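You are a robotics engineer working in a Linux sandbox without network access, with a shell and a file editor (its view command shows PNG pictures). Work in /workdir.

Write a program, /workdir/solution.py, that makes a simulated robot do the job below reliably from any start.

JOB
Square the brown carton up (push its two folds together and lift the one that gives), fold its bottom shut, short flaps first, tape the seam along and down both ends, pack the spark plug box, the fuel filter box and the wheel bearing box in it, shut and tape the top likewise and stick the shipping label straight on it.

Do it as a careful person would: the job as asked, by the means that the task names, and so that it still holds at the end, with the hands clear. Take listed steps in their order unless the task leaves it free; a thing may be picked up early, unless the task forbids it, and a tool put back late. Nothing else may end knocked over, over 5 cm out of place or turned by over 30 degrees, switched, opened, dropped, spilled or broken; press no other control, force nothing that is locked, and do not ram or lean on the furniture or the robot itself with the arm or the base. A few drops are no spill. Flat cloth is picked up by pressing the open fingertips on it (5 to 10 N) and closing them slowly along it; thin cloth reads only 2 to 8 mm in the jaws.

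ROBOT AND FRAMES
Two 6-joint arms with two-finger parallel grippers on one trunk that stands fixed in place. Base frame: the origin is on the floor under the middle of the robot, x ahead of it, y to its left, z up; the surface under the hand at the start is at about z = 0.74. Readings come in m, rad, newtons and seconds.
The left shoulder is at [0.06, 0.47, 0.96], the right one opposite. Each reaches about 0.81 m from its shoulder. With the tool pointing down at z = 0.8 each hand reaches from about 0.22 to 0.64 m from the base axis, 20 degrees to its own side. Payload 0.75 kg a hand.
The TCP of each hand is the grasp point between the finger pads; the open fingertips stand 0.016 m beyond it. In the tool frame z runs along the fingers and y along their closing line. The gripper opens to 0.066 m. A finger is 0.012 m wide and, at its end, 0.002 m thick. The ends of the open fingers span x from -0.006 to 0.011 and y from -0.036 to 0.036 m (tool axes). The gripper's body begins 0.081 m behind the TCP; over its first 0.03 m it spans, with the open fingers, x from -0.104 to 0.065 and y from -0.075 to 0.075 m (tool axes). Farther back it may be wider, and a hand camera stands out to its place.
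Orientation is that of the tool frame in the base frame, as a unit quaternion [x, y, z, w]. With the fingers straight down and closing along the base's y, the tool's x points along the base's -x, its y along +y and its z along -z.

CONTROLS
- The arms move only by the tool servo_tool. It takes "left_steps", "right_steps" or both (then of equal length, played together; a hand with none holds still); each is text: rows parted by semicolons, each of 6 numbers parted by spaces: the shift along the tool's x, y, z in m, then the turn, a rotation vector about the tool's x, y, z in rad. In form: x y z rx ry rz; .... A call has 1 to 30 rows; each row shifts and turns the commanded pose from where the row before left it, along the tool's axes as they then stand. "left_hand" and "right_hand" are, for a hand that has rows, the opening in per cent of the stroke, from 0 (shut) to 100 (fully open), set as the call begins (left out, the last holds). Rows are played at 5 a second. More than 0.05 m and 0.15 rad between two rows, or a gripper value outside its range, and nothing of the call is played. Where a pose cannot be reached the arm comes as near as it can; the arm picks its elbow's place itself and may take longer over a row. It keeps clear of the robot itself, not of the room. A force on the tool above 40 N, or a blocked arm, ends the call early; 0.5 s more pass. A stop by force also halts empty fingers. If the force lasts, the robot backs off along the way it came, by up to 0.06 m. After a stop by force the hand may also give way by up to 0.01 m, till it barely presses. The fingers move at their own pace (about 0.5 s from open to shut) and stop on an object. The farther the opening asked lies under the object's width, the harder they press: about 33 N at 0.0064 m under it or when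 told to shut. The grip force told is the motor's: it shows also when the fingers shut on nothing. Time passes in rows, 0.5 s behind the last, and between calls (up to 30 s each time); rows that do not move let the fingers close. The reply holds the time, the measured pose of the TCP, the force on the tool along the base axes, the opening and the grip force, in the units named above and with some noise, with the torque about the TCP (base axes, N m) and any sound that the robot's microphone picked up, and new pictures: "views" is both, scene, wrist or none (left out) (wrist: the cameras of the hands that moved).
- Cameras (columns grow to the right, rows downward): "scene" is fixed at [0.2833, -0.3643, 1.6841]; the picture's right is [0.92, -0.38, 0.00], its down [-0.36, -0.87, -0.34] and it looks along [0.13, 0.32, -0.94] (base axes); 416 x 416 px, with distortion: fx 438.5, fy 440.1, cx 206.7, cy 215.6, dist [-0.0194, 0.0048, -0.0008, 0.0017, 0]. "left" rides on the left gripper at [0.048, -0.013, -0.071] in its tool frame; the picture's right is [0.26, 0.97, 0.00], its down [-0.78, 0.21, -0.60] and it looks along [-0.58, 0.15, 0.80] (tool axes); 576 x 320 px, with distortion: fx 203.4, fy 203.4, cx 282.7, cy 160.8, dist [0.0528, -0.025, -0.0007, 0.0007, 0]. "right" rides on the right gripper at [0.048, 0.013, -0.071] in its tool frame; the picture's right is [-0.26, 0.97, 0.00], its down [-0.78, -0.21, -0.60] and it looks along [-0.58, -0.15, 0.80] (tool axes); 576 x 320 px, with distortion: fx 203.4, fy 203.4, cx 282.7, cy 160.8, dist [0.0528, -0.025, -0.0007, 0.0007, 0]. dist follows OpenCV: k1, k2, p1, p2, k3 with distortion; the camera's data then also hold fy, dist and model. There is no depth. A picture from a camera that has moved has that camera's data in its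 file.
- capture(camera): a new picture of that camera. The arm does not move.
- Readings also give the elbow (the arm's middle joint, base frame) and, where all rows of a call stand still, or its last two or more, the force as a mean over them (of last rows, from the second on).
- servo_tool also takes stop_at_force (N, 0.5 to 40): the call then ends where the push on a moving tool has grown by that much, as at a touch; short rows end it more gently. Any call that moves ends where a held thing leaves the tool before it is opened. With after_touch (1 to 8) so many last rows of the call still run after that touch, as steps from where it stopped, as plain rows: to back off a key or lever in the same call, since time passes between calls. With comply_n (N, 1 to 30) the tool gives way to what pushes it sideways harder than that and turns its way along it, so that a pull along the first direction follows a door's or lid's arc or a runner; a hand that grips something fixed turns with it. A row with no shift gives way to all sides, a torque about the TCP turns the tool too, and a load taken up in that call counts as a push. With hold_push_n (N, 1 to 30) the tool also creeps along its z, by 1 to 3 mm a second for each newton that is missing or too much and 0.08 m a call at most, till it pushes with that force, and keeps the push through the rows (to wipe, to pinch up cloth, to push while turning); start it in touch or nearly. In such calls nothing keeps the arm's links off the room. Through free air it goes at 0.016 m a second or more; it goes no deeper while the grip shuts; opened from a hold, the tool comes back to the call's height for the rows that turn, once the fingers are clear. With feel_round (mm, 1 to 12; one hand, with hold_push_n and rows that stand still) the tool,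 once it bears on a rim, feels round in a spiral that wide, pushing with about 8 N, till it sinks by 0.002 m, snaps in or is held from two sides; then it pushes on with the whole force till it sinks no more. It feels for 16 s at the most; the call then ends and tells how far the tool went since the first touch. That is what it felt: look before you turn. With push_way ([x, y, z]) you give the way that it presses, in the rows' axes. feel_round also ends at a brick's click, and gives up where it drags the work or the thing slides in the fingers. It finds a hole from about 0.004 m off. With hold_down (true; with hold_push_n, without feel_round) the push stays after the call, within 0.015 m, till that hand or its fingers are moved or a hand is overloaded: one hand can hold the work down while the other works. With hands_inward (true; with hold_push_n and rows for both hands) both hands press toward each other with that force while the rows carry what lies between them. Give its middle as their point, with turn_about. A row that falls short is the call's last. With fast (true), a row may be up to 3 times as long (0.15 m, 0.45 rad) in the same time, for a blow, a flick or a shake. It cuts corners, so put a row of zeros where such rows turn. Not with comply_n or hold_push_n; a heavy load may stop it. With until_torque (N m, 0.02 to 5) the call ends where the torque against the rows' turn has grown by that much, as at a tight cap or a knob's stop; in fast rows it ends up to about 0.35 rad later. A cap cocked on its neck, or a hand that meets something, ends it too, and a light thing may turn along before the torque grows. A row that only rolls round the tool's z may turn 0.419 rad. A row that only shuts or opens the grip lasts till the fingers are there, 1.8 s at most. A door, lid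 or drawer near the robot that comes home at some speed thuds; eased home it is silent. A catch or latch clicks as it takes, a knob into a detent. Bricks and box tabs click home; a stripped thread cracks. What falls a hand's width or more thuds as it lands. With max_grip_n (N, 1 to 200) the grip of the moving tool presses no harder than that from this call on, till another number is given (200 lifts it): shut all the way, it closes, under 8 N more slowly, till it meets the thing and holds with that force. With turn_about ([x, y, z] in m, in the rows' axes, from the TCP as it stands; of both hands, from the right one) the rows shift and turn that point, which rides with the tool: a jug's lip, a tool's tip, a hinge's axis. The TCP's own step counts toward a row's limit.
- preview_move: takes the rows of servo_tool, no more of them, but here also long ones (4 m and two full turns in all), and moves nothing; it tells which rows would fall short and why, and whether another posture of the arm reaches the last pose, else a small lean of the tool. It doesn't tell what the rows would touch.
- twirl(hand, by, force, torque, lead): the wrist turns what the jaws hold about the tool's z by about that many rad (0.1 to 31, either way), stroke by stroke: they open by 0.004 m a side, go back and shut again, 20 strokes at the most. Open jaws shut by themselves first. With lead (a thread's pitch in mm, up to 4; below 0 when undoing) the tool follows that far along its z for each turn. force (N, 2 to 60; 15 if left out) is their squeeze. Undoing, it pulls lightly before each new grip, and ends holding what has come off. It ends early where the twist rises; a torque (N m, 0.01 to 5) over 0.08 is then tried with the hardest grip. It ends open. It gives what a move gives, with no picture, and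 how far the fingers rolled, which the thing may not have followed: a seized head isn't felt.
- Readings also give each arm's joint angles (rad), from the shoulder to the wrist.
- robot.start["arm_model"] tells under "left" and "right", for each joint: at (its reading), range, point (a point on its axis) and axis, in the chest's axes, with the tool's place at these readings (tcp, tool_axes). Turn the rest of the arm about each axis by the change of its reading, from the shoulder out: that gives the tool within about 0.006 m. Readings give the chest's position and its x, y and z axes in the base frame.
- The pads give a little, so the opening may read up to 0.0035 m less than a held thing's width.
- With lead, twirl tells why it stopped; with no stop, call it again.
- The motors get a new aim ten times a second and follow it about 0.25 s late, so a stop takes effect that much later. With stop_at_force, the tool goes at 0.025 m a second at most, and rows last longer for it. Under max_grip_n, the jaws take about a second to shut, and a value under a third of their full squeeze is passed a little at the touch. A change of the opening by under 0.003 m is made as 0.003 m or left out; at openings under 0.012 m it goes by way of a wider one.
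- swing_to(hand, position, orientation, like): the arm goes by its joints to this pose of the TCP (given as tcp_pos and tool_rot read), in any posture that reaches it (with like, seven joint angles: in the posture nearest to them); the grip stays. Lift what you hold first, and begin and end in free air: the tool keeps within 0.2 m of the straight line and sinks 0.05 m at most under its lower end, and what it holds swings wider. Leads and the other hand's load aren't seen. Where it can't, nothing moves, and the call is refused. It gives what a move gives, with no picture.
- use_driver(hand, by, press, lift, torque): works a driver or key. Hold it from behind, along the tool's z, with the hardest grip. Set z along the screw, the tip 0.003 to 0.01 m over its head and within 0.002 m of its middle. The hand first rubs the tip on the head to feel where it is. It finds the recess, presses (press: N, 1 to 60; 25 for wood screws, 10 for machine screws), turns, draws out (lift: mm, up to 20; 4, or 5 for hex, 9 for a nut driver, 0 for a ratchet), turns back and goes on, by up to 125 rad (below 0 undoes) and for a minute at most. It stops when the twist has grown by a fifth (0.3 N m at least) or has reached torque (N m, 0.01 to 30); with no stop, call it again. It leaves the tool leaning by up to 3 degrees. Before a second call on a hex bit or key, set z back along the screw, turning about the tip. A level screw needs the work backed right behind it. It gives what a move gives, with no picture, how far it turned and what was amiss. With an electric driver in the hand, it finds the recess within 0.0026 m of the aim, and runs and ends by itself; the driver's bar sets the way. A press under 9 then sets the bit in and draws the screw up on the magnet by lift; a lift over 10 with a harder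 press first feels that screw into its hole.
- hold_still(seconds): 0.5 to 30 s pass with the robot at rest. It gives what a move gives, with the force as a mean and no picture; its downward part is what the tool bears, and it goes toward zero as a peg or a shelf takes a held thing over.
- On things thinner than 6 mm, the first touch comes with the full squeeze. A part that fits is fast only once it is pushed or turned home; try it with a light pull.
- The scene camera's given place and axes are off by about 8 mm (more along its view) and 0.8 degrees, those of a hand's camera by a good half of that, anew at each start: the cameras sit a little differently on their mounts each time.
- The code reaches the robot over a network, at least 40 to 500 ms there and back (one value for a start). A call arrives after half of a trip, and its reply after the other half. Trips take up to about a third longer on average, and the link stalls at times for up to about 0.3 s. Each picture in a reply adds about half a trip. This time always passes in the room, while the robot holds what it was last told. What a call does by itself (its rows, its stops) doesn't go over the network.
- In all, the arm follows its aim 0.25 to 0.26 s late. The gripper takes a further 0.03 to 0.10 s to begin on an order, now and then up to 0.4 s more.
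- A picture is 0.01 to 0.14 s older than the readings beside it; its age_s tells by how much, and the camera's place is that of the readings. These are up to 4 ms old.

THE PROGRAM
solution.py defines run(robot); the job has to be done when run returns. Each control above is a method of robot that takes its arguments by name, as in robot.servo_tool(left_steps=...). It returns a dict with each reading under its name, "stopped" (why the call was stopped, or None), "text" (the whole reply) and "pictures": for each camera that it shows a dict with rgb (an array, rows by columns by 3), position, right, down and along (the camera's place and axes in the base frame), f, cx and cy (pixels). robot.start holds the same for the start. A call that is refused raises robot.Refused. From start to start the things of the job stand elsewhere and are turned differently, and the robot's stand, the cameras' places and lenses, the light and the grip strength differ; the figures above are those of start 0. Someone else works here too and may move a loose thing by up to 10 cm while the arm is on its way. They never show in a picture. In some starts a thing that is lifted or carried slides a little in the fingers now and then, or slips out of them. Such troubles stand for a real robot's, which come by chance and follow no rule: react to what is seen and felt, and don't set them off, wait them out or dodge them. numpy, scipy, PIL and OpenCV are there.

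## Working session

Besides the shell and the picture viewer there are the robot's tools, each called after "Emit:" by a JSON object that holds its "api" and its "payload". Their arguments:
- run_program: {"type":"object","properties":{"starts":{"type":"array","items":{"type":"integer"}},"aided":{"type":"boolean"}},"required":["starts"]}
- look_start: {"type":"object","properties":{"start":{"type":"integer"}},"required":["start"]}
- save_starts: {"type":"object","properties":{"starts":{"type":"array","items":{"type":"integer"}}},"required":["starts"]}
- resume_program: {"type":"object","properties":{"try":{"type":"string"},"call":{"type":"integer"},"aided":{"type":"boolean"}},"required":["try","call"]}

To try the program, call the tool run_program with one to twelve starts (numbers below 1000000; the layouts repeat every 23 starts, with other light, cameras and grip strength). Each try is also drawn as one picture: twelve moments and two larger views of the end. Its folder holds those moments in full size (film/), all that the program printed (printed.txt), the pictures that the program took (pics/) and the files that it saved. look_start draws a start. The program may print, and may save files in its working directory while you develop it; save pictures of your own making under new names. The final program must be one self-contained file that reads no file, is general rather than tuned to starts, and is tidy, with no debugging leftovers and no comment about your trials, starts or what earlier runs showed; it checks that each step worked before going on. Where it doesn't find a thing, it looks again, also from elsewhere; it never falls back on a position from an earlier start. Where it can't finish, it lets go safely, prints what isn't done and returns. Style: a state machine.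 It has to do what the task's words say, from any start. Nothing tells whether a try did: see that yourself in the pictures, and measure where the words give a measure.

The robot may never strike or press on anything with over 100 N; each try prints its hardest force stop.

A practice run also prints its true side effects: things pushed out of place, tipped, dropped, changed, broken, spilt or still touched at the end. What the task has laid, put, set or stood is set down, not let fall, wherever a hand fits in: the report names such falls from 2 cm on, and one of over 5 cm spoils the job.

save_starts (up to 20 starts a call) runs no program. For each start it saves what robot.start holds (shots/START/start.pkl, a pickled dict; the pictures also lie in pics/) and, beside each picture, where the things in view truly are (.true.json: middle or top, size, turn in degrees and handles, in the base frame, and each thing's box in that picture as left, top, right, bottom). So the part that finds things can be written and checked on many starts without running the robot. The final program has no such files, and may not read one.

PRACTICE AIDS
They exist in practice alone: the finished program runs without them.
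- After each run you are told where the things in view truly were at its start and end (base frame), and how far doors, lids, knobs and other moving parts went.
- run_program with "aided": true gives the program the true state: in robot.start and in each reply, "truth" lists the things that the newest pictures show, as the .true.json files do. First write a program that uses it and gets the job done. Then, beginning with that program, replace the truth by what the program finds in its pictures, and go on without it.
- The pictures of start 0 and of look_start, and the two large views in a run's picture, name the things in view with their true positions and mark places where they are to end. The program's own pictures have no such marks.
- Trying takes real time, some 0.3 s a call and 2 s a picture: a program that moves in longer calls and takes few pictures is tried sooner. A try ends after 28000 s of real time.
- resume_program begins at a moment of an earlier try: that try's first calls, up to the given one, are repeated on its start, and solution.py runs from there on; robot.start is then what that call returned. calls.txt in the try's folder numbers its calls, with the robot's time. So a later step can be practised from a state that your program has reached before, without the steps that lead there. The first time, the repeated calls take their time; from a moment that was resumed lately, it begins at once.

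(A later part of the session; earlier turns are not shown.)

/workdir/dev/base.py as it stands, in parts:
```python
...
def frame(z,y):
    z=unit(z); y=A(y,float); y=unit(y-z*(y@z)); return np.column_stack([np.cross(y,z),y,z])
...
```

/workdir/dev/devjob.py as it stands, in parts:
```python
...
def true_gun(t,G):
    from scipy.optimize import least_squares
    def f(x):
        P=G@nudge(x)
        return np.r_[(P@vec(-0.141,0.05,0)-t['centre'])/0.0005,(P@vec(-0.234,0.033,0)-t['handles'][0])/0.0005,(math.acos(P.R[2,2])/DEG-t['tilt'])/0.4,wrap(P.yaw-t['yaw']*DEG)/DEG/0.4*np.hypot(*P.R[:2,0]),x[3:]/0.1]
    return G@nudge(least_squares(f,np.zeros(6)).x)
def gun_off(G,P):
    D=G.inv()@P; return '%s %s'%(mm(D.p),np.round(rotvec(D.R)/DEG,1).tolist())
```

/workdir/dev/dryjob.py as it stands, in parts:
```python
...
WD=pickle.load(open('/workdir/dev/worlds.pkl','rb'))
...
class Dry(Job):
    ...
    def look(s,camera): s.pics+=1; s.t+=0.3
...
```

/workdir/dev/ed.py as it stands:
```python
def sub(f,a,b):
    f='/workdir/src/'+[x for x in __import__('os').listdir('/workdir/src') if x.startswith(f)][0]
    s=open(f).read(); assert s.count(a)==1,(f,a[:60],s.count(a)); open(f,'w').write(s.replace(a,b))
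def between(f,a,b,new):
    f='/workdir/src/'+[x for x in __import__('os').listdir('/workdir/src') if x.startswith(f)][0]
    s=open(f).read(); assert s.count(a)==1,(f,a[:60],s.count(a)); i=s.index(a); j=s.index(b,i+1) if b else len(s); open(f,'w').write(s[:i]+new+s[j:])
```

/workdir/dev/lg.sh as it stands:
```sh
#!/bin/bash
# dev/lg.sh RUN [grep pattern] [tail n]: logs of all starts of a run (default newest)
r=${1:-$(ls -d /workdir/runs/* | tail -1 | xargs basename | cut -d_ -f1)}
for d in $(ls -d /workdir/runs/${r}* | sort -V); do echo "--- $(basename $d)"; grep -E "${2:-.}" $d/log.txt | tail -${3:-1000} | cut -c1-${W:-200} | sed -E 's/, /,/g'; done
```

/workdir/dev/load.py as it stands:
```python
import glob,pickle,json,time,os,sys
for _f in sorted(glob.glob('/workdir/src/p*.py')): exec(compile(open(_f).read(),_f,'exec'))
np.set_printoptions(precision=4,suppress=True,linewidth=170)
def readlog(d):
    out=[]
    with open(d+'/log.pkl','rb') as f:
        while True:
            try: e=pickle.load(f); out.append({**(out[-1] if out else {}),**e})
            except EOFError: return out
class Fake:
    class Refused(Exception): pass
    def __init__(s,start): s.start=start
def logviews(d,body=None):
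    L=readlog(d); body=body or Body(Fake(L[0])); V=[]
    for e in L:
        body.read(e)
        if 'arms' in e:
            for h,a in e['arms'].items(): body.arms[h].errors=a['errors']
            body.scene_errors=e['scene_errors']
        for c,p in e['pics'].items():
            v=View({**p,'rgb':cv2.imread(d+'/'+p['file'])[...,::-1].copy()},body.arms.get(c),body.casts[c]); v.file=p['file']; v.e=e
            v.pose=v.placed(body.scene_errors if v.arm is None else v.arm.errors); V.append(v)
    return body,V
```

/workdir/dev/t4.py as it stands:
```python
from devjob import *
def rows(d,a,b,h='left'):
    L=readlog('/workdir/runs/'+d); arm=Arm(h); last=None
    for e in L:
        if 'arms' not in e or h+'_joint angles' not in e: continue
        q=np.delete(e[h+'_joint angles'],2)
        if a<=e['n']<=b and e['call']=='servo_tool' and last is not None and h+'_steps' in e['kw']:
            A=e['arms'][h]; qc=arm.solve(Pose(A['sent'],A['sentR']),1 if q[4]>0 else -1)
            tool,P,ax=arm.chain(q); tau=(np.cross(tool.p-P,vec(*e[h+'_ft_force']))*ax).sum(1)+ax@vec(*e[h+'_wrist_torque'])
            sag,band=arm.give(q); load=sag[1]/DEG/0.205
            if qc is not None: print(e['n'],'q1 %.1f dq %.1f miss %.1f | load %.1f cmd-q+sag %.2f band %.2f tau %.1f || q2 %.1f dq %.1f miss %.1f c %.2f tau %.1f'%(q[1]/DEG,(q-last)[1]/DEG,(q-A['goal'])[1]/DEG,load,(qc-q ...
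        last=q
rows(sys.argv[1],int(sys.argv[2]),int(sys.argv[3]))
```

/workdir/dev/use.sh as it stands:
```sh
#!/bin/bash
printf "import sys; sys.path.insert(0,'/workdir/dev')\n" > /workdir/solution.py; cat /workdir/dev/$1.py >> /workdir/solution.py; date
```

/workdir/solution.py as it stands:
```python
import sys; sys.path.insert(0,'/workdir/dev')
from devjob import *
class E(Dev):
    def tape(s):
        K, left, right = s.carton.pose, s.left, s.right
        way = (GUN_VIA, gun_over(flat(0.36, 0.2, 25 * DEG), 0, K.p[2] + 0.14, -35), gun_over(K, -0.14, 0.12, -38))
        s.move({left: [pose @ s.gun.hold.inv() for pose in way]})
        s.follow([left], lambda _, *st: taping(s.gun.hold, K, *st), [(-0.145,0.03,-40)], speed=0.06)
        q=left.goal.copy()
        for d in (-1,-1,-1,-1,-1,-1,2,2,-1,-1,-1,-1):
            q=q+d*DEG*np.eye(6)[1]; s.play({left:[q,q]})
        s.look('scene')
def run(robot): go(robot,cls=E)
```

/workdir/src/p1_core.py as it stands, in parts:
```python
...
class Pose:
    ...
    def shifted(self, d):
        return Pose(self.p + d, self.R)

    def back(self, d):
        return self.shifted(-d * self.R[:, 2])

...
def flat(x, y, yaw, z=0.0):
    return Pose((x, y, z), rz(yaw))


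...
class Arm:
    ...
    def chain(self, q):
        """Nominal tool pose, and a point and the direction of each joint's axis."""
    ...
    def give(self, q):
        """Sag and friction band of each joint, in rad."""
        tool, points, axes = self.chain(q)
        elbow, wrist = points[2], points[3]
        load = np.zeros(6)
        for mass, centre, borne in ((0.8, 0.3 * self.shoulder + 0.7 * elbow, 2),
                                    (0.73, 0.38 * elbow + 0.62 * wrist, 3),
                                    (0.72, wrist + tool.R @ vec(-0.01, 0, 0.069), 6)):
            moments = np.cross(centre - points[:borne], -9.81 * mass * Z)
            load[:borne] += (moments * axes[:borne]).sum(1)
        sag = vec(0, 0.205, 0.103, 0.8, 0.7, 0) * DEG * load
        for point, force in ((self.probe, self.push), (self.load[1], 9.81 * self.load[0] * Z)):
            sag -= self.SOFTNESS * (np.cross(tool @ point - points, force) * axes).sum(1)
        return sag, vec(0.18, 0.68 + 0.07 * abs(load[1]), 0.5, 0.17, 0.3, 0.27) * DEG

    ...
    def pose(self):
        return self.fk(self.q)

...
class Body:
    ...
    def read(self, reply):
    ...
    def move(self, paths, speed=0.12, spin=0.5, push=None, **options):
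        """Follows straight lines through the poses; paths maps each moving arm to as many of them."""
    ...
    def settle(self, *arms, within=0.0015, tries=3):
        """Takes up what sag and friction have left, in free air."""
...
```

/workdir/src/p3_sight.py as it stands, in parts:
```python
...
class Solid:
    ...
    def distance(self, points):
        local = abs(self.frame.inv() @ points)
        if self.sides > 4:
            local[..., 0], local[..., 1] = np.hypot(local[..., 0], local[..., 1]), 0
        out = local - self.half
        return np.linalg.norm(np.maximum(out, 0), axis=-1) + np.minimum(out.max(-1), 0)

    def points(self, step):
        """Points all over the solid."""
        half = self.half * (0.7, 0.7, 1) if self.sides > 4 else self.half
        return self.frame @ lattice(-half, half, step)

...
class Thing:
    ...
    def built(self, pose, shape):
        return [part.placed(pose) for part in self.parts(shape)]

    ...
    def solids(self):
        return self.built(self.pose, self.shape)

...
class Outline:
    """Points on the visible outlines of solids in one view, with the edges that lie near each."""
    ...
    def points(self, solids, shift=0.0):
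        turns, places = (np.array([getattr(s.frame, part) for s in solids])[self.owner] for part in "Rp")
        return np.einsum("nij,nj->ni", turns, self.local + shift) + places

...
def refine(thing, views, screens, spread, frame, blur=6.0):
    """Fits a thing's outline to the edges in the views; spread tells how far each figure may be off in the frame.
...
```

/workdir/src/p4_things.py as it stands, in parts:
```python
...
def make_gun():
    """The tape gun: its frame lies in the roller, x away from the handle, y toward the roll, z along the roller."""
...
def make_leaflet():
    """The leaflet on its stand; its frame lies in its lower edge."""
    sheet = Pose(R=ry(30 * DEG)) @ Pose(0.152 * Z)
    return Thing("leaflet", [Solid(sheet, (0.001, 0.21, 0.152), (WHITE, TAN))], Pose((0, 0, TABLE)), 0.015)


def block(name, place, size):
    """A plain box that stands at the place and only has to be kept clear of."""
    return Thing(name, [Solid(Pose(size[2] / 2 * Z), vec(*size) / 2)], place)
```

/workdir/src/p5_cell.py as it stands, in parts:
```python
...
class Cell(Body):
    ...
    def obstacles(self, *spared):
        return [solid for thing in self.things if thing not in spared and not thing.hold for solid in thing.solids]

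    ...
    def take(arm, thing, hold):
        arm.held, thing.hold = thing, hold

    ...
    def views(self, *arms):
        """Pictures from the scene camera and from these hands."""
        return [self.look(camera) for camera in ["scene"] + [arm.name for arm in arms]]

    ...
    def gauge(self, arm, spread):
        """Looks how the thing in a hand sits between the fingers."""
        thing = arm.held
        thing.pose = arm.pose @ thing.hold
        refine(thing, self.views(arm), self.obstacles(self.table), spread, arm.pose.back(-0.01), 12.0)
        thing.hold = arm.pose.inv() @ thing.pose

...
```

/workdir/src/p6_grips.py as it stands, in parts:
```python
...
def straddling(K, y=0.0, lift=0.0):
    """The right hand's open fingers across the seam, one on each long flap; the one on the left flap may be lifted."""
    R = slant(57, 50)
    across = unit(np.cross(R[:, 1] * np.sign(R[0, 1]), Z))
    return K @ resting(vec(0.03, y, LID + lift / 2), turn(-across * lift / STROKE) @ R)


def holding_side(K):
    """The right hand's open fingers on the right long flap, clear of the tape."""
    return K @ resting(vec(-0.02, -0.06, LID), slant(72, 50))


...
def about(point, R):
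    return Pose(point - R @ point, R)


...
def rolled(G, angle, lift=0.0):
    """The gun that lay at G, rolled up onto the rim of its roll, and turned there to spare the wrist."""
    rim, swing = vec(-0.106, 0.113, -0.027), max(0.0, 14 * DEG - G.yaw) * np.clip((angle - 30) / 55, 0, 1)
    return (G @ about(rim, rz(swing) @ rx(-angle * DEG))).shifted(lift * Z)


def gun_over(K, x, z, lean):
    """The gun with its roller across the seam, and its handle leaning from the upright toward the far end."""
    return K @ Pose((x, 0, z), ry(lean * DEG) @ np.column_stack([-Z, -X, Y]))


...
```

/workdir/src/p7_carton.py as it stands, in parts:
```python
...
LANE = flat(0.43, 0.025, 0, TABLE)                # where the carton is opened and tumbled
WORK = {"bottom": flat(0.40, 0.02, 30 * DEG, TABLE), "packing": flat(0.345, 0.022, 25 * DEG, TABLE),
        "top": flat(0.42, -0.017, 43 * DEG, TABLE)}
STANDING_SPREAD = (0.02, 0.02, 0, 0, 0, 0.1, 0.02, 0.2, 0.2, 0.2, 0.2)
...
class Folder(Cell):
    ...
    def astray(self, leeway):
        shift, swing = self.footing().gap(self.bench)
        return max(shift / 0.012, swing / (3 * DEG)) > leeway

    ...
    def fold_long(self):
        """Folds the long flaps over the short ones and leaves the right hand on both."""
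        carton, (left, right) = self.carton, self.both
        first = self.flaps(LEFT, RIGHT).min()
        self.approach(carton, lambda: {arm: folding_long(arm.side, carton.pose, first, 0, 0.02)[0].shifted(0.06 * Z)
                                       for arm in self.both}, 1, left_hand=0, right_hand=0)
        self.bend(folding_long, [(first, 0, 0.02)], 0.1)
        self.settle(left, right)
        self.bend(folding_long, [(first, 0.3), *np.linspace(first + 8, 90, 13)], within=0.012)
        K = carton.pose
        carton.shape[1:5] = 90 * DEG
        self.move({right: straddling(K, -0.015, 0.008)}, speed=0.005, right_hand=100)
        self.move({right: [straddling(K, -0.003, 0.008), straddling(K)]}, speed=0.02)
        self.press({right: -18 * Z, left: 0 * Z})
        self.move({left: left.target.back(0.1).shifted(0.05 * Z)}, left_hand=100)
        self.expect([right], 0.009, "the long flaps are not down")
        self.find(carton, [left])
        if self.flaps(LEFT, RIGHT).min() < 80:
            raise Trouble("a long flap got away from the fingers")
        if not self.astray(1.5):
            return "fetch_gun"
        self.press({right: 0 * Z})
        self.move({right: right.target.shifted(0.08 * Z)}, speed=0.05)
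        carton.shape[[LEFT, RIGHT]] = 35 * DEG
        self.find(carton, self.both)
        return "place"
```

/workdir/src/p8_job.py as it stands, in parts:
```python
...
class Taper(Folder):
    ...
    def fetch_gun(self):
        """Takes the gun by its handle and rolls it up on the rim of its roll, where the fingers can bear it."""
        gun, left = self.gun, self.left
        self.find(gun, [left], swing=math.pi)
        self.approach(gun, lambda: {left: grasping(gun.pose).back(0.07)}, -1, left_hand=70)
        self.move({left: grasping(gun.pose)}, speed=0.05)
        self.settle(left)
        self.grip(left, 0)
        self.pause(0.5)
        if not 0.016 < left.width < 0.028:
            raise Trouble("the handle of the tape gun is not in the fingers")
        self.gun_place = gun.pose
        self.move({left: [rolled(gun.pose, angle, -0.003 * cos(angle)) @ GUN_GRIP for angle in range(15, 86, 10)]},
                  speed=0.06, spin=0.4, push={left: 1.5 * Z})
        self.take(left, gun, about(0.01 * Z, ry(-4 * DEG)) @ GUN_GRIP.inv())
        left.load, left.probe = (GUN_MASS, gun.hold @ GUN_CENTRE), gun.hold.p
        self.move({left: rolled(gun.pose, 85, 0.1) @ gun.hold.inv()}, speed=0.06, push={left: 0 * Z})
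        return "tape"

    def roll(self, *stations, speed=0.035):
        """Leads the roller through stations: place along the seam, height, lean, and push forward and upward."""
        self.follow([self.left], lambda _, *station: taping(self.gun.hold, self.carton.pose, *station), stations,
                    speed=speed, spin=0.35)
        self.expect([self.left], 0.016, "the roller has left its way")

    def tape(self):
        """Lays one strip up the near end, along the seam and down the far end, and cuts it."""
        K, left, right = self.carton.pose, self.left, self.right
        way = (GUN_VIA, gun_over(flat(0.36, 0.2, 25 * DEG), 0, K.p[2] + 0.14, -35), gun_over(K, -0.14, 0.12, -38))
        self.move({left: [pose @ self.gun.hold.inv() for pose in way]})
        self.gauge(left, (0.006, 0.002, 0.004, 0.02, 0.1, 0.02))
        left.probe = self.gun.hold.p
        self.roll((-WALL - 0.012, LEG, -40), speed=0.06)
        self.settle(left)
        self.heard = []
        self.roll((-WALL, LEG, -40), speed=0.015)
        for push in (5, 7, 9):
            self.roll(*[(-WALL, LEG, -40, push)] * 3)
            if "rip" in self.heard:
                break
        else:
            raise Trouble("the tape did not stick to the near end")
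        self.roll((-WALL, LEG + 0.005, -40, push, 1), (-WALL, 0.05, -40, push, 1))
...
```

Emit:
{"api": "resume_program", "payload": {"try": "095_start0", "call": 485, "aided": true}}

```text
start 0: the program ran to its end; ended at 715 s after 11 calls; force stops 0; side effects: pk gun is still touched; pk carton back top is still touched; pk carton front top is still touched; pk gun does not stay where it was left; picture: runs/096_start0/film.png
truly, at the start (base frame, m): spark plug box middle [0.336, -0.331, 0.759], turned -89.0 degrees; brown carton inside top [0.417, 0.081, 0.818], turned -82.0 degrees; fuel filter box middle [0.412, -0.354, 0.763], turned -89.0 degrees; wheel bearing box middle [0.414, -0.244, 0.758], turned -89.0 degrees; shipping label middle [0.541, -0.316, 0.821], turned -89.0 degrees; brown carton left bottom flap middle [0.372, 0.11, 0.748], turned to 0.0 degrees (shut 90.0, open 0.0); brown carton front bottom flap middle [0.373, 0.075, 0.742], turned to 0.0 degrees (shut 90.0, open 0.0); spares board middle [0.46, -0.298, 0.743], turned -89.0 degrees; label feeder middle [0.567, -0.316, 0.783], turned -89.0 degrees; brown carton left wall middle [0.456, 0.121, 0.748], turned to 2.0 degrees (shut 90.0, open 0.0); brown carton back bottom flap middle [0.393, -0.074, 0.751], turned to 0.0 degrees (shut 90.0, open 0.0); brown carton back wall middle [0.481, -0.062, 0.751], turned to 178.0 degrees (shut 90.0, open 0.0); brown carton left top flap middle [0.541, 0.132, 0.748], turned to 0.0 degrees (shut 90.0, open 0.0); brown carton front top flap middle [0.549, 0.098, 0.742], turned to 0.0 degrees (shut 90.0, open 0.0); brown carton back top flap middle [0.569, -0.05, 0.751], turned to 0.0 degrees (shut 90.0, open 0.0);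 red tape gun middle [0.501, 0.325, 0.775], turned 0.0 degrees
truly, at the end (base frame, m): brown carton middle [0.369, 0.041, 0.792], turned 43.0 degrees; shipping label middle [0.541, -0.316, 0.821], turned -89.0 degrees; brown carton back top flap middle [0.453, -0.038, 0.844], turned to 89.0 degrees (shut 90.0, open 0.0); brown carton front top flap middle [0.396, 0.013, 0.844], turned to 89.1 degrees (shut 90.0, open 0.0); brown carton right top flap middle [0.479, 0.037, 0.839], turned to 89.7 degrees (shut 90.0, open 0.0); red tape gun middle [0.229, -0.21, 0.905], turned 45.0 degrees; brown carton left top flap middle [0.37, -0.062, 0.839], turned to 89.7 degrees (shut 90.0, open 0.0); brown carton back wall middle [0.48, -0.066, 0.792], turned to 92.5 degrees (shut 90.0, open 0.0); brown carton left wall middle [0.343, -0.09, 0.792], turned to 87.5 degrees (shut 90.0, open 0.0); carton leaflet middle [0.77, -0.011, 0.873], turned -84.0 degrees; spares board middle [0.46, -0.298, 0.743], turned -89.0 degrees; label feeder middle [0.567, -0.316, 0.783], turned -89.0 degrees; tape gun board middle [0.503, 0.324, 0.743], turned -90.0 degrees
truly, parts that move: brown carton left bottom flap turns from 90 (shut) to 0 (open) degrees: 0 at the start, 0 to 0 on the way, 0 at the end; brown carton front bottom flap turns from 90 (shut) to 0 (open) degrees: 0 at the start, 0 to 90.2 on the way, 90 at the end; brown carton left wall turns from 90 (shut) to 0 (open) degrees: 2 at the start, 2 to 87.6 on the way, 87.5 at the end; brown carton back bottom flap turns from 90 (shut) to 0 (open) degrees: 0 at the start, 0 to 90.3 on the way, 90 at the end; brown carton back wall turns from 90 (shut) to 0 (open) degrees: 178 at the start, 92.4 to 178 on the way, 92.5 at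 the end; brown carton left top flap turns from 90 (shut) to 0 (open) degrees: 0 at the start, 0 to 152.5 on the way, 89.7 at the end; brown carton front top flap turns from 90 (shut) to 0 (open) degrees: 0 at the start, -116.4 to 90.3 on the way, 89.1 at the end; brown carton back top flap turns from 90 (shut) to 0 (open) degrees: 0 at the start, -114.4 to 90.3 on the way, 89 at the end
```

```bash
cd /workdir; python3 dev/t4.py 096_start0 486 520 | cut -c1-120; dev/lg.sh 096
```

```text
487 q1 45.1 dq 25.7 miss -0.3 | load 8.7 cmd-q+sag 1.10 band 1.29 tau 0.7 || q2 59.4 dq -43.3 miss 0.3 c -1.24 tau 2.6 [
488 q1 55.1 dq 10.0 miss 0.1 | load 9.0 cmd-q+sag 0.77 band 1.31 tau -0.1 || q2 59.2 dq -0.2 miss -0.4 c -0.49 tau 2.0 [
489 q1 55.1 dq 0.0 miss 1.1 | load 9.0 cmd-q+sag -2.85 band 1.31 tau 7.8 || q2 59.0 dq -0.2 miss -0.6 c -0.32 tau 4.4 [0
490 q1 55.1 dq 0.0 miss 2.1 | load 9.0 cmd-q+sag -3.85 band 1.31 tau 10.5 || q2 59.0 dq 0.0 miss -0.6 c -0.33 tau 2.9 [0
491 q1 55.0 dq -0.1 miss 3.0 | load 9.0 cmd-q+sag -4.73 band 1.31 tau 12.2 || q2 59.0 dq 0.0 miss -0.6 c -0.33 tau 4.4 [
492 q1 55.0 dq 0.0 miss 4.0 | load 9.0 cmd-q+sag -5.72 band 1.31 tau 14.8 || q2 58.9 dq -0.1 miss -0.7 c -0.22 tau 5.6 [
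493 q1 54.9 dq -0.1 miss 4.9 | load 9.0 cmd-q+sag -6.60 band 1.31 tau 2.1 || q2 59.0 dq 0.1 miss -0.6 c -0.34 tau 0.6 [0
--- 096_start0
RESUMED (np.float64(0.0),'095_start0','ck_485_tape.pkl')
== tape top call 485 t698
  #493 stops so far: 1
  #493 stopped in row 2 (left hand): the arm was blocked; the commanded pose is now the measured one
TROUBLE tape top call 493 the move was stopped: stopped in row 2 (left hand): the arm was blocked; the commanded pose is now the measured one ['p1_core.py",line 435,in play','p1_core.py",line 411,
TRUE [424,-12,792] h43.6 s2.5 Bt89 Ft89 Lt90 Rt90
END t714 wall 30 calls 496
```

```bash
cd /workdir; cd dev; cat > t5.py <<'E'
from dryjob import *
LF=[Pose(*WD[n]['leaflet']) for n in WD]
print([(np.round(p.p[:2],3).tolist(),round(p.yaw/DEG)) for p in LF])
hold=about(0.01*Z,ry(-5*DEG))@GUN_GRIP.inv(); gun=make_gun(); gun.hold=hold; gun.cloud
cl=np.vstack([p.points(0.01) if p.sides==4 else p.frame@np.array([(p.half[0]*math.cos(a),p.half[0]*math.sin(a),z) for a in np.arange(0,6.3,0.2) for z in (-p.half[2],p.half[2])]) for p in gun.fixed])
L=Arm('left'); R=Arm('right'); stand=block('s',flat(0,0,0,TABLE),(0.34,1.4,0.095)).solids[0]
def load(arm,q,m=0):
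    l=arm.give(q)[0][1]/DEG/0.205; tool,P,ax=arm.chain(q)
    return l+np.cross(tool@(hold@GUN_CENTRE)-P[1],-9.81*m*Z)@ax[1]
for x,y,h in itertools.product((0.42,0.435,0.45),(0.0,0.025,0.05),(26,30,34,38)):
    K=flat(x,y,h*DEG,0.7923); o=[]; lf=1; st=1
    for sx,z,lean in ((-WALL-0.008,LEG,-40),(WALL+0.008,0.038,72),(WALL,LEG,72),(0.17,0.09,35)):
        G=gun_over(K,sx,z,lean); T=G@hold.inv(); q=L.ik(T,-1)
        if q is None: o.append(99); continue
        o.append(load(L,q,0.38)); P=np.vstack([G@cl,T@HAND_BODY]); st=min(st,stand.distance(P).min())
        for p in LF: t=make_leaflet(); t.pose=p; lf=min(lf,t.solids[0].distance(P).min())
    b=[(R.ik(p,1)[2]/DEG-11.2) if R.ik(p,1) is not None else -1 for p in (straddling(K),holding_side(K))]
    if st>-0.003 and lf>-0.0: print(x,y,h,'L',np.round(o,1),'stand %.0f leaflet %.0f'%(st*1000,lf*1000),'Rbend',np.round(b))
E
python3 t5.py
```

```text
[([0.674, -0.019], 6), ([0.698, 0.001], 4), ([0.692, -0.038], 0), ([0.642, -0.036], 2), ([0.689, -0.018], -1), ([0.646, -0.068], 0), ([0.697, -0.043], 1), ([0.695, -0.071], 3), ([0.696, -0.087], -3), ([0.686, -0.078], 6)]
0.42 0.0 38 L [10.5 10.6 10.6  9.6] stand 0 leaflet 26 Rbend [63. 66.]
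0.42 0.025 38 L [10.  10.5 10.4  9.4] stand 0 leaflet 38 Rbend [57. 61.]
0.42 0.05 38 L [ 9.5 10.3 10.3  9.2] stand 0 leaflet 48 Rbend [50. 56.]
0.435 0.0 34 L [10.1 11.3 11.3 10.3] stand 4 leaflet 0 Rbend [63. 67.]
0.435 0.0 38 L [10.5 10.9 10.9  9.9] stand 15 leaflet 16 Rbend [59. 61.]
0.435 0.025 34 L [ 9.6 11.1 11.1 10.1] stand 4 leaflet 11 Rbend [56. 62.]
0.435 0.025 38 L [10.  10.7 10.7  9.7] stand 15 leaflet 25 Rbend [53. 57.]
0.435 0.05 34 L [ 9.2 11.  11.  10. ] stand 4 leaflet 20 Rbend [49. 57.]
0.435 0.05 38 L [ 9.6 10.6 10.6  9.6] stand 15 leaflet 38 Rbend [45. 51.]
0.45 0.0 26 L [ 9.3 99.  99.  11.5] stand 1 leaflet 78 Rbend [65. 73.]
0.45 0.0 38 L [10.6 11.1 11.1 10.2] stand 26 leaflet 6 Rbend [54. 56.]
0.45 0.025 34 L [ 9.7 11.4 11.4 10.4] stand 19 leaflet 3 Rbend [52. 58.]
0.45 0.025 38 L [10.1 11.  11.  10. ] stand 26 leaflet 12 Rbend [48. 51.]
0.45 0.05 30 L [ 8.8 11.7 11.6 10.7] stand 10 leaflet 0 Rbend [48. 58.]
0.45 0.05 34 L [ 9.2 11.3 11.2 10.3] stand 19 leaflet 10 Rbend [44. 52.]
0.45 0.05 38 L [ 9.6 10.9 10.8  9.9] stand 26 leaflet 28 Rbend [39. 45.]
```

```bash
cd /workdir/dev; python3 - <<'E'
s=open('t5.py').read()
s=s.replace("print([(np.round(p.p[:2],3)","0 and print([(np.round(p.p[:2],3)")
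s=s.replace("for x,y,h in itertools.product((0.42,0.435,0.45),(0.0,0.025,0.05),(26,30,34,38)):\n    K=flat(x,y,h*DEG,0.7923)","for x,y,h,z in [(0.40,0.02,30,.866),(0.37,0.03,30,.866),(0.36,0.04,35,.866),(0.38,0.04,35,.866)]+list(itertools.product((0.385,0.40,0.415),(0.04,0.06,0.08),(41,44,47,50),(.7923,))):\n    K=flat(x,y,h*DEG,z)")
s=s.replace("st>-0.003 and lf>-0.0","(st>0.003 and st<0.022 or z>0.8) and lf>-0.0")
open('t5.py','w').write(s)
E
python3 t5.py
```

```text
0.385 0.04 50 L [10.9  8.5  8.5  7.3] stand 5 leaflet 121 Rbend [52. 51.]
0.385 0.06 50 L [10.5  8.4  8.4  7.2] stand 5 leaflet 130 Rbend [45. 45.]
0.385 0.08 50 L [10.1  8.3  8.4  7.1] stand 5 leaflet 139 Rbend [38. 39.]
0.4 0.04 47 L [10.6  9.1  9.1  8. ] stand 9 leaflet 96 Rbend [50. 51.]
0.4 0.04 50 L [10.9  8.7  8.8  7.6] stand 20 leaflet 109 Rbend [47. 45.]
0.4 0.06 47 L [10.2  9.   9.   7.8] stand 9 leaflet 107 Rbend [44. 45.]
0.4 0.06 50 L [10.5  8.6  8.7  7.5] stand 20 leaflet 118 Rbend [40. 39.]
0.4 0.08 47 L [9.8 8.9 8.9 7.7] stand 9 leaflet 117 Rbend [36. 39.]
0.4 0.08 50 L [10.1  8.6  8.6  7.4] stand 20 leaflet 127 Rbend [31. 31.]
0.415 0.04 41 L [10.  10.  10.   8.9] stand 4 leaflet 59 Rbend [52. 55.]
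0.415 0.04 44 L [10.3  9.7  9.7  8.6] stand 14 leaflet 72 Rbend [49. 50.]
0.415 0.06 41 L [9.6 9.9 9.9 8.8] stand 4 leaflet 71 Rbend [46. 50.]
0.415 0.06 44 L [10.   9.6  9.6  8.4] stand 14 leaflet 83 Rbend [42. 45.]
0.415 0.08 41 L [9.3 9.8 9.8 8.6] stand 4 leaflet 83 Rbend [38. 45.]
0.415 0.08 44 L [9.6 9.5 9.5 8.3] stand 14 leaflet 95 Rbend [34. 39.]
```

```bash
cd /workdir/dev; python3 - <<'E'
from ed import *
sub('p1','''            sag -= self.SOFTNESS * (np.cross(tool @ point - points, force) * axes).sum(1)
        return sag, vec(0.18, 0.68 + 0.07 * abs(load[1]), 0.5, 0.17, 0.3, 0.27) * DEG''','''            moments = -(np.cross(tool @ point - points, force) * axes).sum(1)
            sag, load = sag + self.SOFTNESS * moments, load + moments
        return sag, vec(0.18, 0.68 + 0.07 * abs(load[1]) + 0.05 * max(0, load[1] - 8), 0.5, 0.17, 0.3, 0.27) * DEG''')
sub('p7','flat(0.42, -0.017, 43 * DEG, TABLE)','flat(0.418, 0.06, 42.5 * DEG, TABLE)')
sub('p7','max(shift / 0.012, swing / (3 * DEG))','max(shift / 0.01, swing / (2.5 * DEG))')
sub('p7','self.astray(1.5)','self.astray(1.3)')
s=open('t5.py').read()
s=s.replace("for x,y,h,z in","for x,y,h,Kz in").replace("h*DEG,z)","h*DEG,Kz)").replace("(st>0.003 and st<0.022 or z>0.8) and lf>-0.0","Kz>0.8").replace("(0.38,0.04,35,.866)]","(0.38,0.04,35,.866),(.38,.03,32,.866),(.39,.04,33,.866)]")
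open('t5.py','w').write(s)
E
python3 t5.py
```

```text
0.4 0.02 30 L [ 8.9 10.8 10.8  9.8] stand 31 leaflet 32 Rbend [67. 75.]
0.37 0.03 30 L [ 8.7 10.2 10.1  9.1] stand 31 leaflet 58 Rbend [71. 80.]
0.36 0.04 35 L [9.1 9.3 9.3 8.2] stand 31 leaflet 100 Rbend [68. 75.]
0.38 0.04 35 L [9.1 9.7 9.7 8.6] stand 31 leaflet 85 Rbend [63. 70.]
0.38 0.03 32 L [ 8.9 10.1 10.1  9.1] stand 31 leaflet 63 Rbend [68. 75.]
0.39 0.04 33 L [ 8.9 10.1 10.1  9.1] stand 31 leaflet 66 Rbend [62. 70.]
```

```bash
cd /workdir/dev; python3 - <<'E'
from ed import *
sub('p7','flat(0.40, 0.02, 30 * DEG, TABLE)','flat(0.375, 0.035, 34 * DEG, TABLE)')
E
cat > g1.py <<'E'
from devjob import *
def case(run,n):
    d='/workdir/runs/'+run; j,_=pickle.load(open(sorted(glob.glob(d+'/ck_*_tape.pkl'))[-1],'rb'))
    _,V=logviews(d,j); V=[v for v in V if v.e['n'] in (n-1,n)]; j.read(V[-1].e)
    G=j.left.pose@j.gun.hold; t=[t for t in V[0].e['truth'] if t['name']=='red tape gun'][0]
    return j,V,G,true_gun(t,G)
def draw(j,v,P,c,im):
    o=Outline(v,j.gun.built(P,j.gun.shape),[],0.002,3)
    for u in o.uv: cv2.circle(im,tuple((u*2+0.5).astype(int)),1,c,-1)
CASES=[('092_start0',199),('094_start0',426),('095_start0',489)]
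if __name__=='__main__':
    ims=[]
    for run,n in CASES:
        j,V,G,T=case(run,n); out=[]
        for vs in (V,V[:1],V[1:]):
            j.gun.pose=G; r=refine(j.gun,vs,j.obstacles(j.table),(0.006, 0.002, 0.004, 0.02, 0.1, 0.02),j.left.pose.back(-0.01),12.0); out.append(gun_off(G,j.gun.pose)+'%.2f/%d'%r)
        print(run,'TRUE',gun_off(G,T),*out,sep=' | ')
        v=V[1]; im=cv2.resize(v.rgb[...,::-1],None,fx=2,fy=2); draw(j,v,T,(0,255,0),im); draw(j,v,j.gun.pose,(255,255,0),im); ims.append(im[:,330:830])
    cv2.imwrite('/workdir/v/a.png',np.hstack(ims))
E
grep -h gauge ../runs/092*/log.txt; python3 g1.py
```

```text
 199 gauge [-3, 2, -11] [-0.4, 2.4, 0.4] TRUE [-6, 0, -15] [0.8, 4.5, 0.0]
092_start0 | TRUE | [-6, 0, -15] [0.8, 4.5, 0.0] | [-3, 2, -11] [-0.4, 2.4, 0.4]0.50/62 | [-3, 2, -15] [-0.0, 4.2, 0.4]0.55/29 | [-2, 0, -5] [-0.1, 1.4, -0.2]0.54/26
094_start0 | TRUE | [-4, 1, -30] [0.3, 9.4, 0.9] | [-1, 1, -22] [-0.0, 6.7, -0.3]0.62/50 | [1, 3, -25] [0.1, 7.3, 0.8]0.82/22 | [0, 2, -19] [-0.2, 5.2, 0.3]0.78/32
095_start0 | TRUE | [-3, -1, -1] [0.0, -0.1, 0.0] | [1, 3, 20] [0.1, -5.2, -0.3]0.65/57 | [-2, 2, 21] [0.3, -5.7, 0.5]0.75/40 | [-1, 2, 5] [-0.4, -2.5, -0.3]0.34/29
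```

View /workdir/v/a.png

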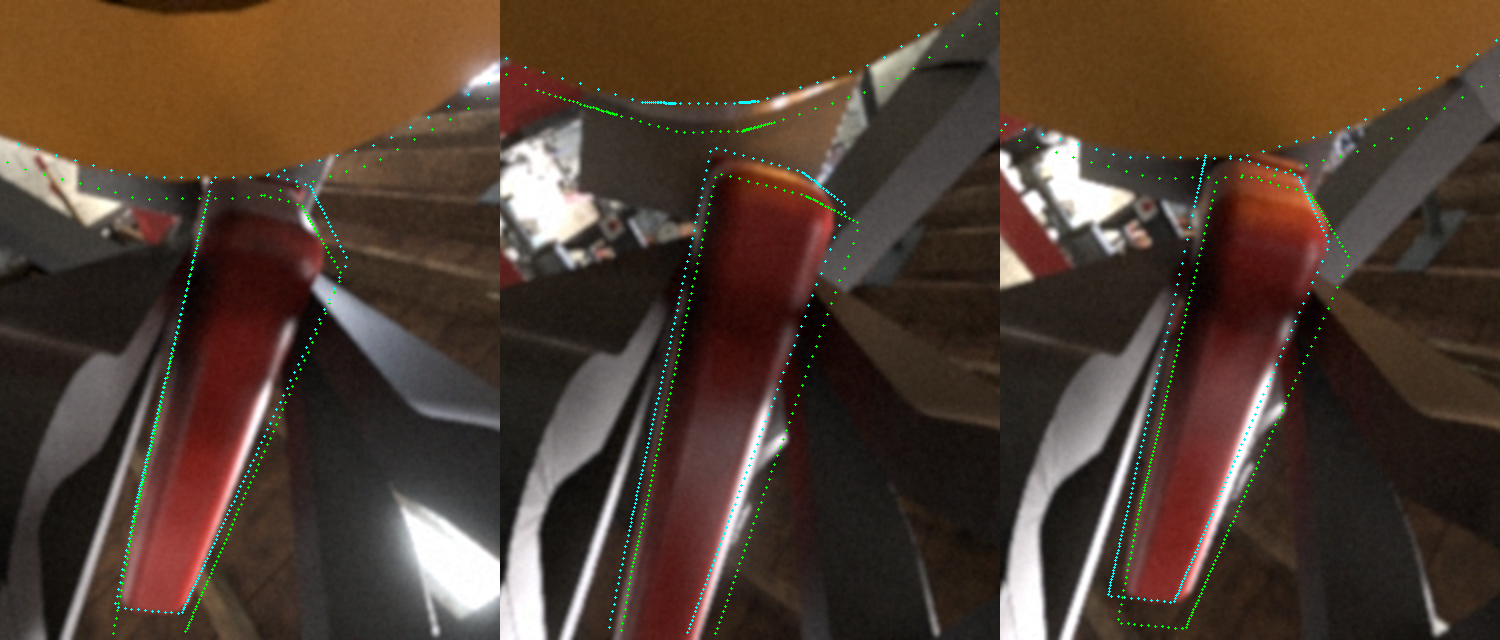

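```bash
cd /workdir/dev; python3 - <<'E'
from ed import *
sub('p5','refine(thing, self.views(arm), self.obstacles(self.table), spread, arm.pose.back(-0.01), 12.0)','refine(thing, [self.look(arm.name)], [], spread, arm.pose.back(-0.01), 12.0)')
sub('p8','''        self.gun_place = gun.pose
        self.move({left: [rolled(gun.pose, angle, -0.003 * cos(angle)) @ GUN_GRIP for angle in range(15, 86, 10)]},
                  speed=0.06, spin=0.4, push={left: 1.5 * Z})
        self.take(left, gun, about(0.01 * Z, ry(-4 * DEG)) @ GUN_GRIP.inv())
        left.load, left.probe = (GUN_MASS, gun.hold @ GUN_CENTRE), gun.hold.p
        self.move({left: rolled(gun.pose, 85, 0.1) @ gun.hold.inv()}, speed=0.06, push={left: 0 * Z})
''','''        place = self.gun_place = gun.pose
        self.take(left, gun, left.pose.inv() @ place)
        self.gauge(left, (0.004, 0.002, 0.004, 0.03, 0.002, 0.01))
        gun.hold = (about(0.01 * Z, ry(-4.5 * DEG)) @ GUN_GRIP.inv()).shifted(gun.hold @ GUN_GRIP.p)
        self.move({left: [rolled(place, angle, -0.003 * cos(angle)) @ GUN_GRIP for angle in range(15, 86, 10)]},
                  speed=0.06, spin=0.4, push={left: 1.5 * Z})
        left.load, left.probe = (GUN_MASS, gun.hold @ GUN_CENTRE), gun.hold.p
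        self.move({left: rolled(place, 85, 0.1) @ gun.hold.inv()}, speed=0.06, push={left: 0 * Z})
''')
sub('p8','(0.006, 0.002, 0.004, 0.02, 0.1, 0.02)','(0.002, 0.001, 0.0007, 0.02, 0.15, 0.02)')
sub('p8','''        self.roll((-WALL - 0.012, LEG, -40), speed=0.06)
        self.settle(left)
''','''        self.roll((-WALL - 0.009, LEG + 0.02, -40), speed=0.06)
        self.settle(left)
''')
E
cd ..; dev/use.sh f7; grep "^== " runs/095_start0/log.txt | tail -5
```

```text
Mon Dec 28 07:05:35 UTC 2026
== place top call 432 t621
== place top call 452 t647
== fold_long top call 452 t647
== fetch_gun top call 471 t673
== tape top call 485 t698
```

```bash
cd /workdir; wc -l src/*.py dev/devjob.py; cat dev/dry2.sh; cat dev/use.sh
```

```text
  522 src/p1_core.py
  230 src/p2_survey.py
  193 src/p3_sight.py
   82 src/p4_things.py
  184 src/p5_cell.py
  151 src/p6_grips.py
  276 src/p7_carton.py
  264 src/p8_job.py
   31 src/p9_machine.py
  102 dev/devjob.py
 2035 total
#!/bin/bash
cd /workdir; python3 dev/dryjob.py 0 2 4 6 7 > v/d1.txt 2>&1 & python3 dev/dryjob.py 8 9 10 15 18 > v/d2.txt 2>&1; wait; cat v/d1.txt v/d2.txt | grep -E "${1:-.}"
#!/bin/bash
printf "import sys; sys.path.insert(0,'/workdir/dev')\n" > /workdir/solution.py; cat /workdir/dev/$1.py >> /workdir/solution.py; date
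```

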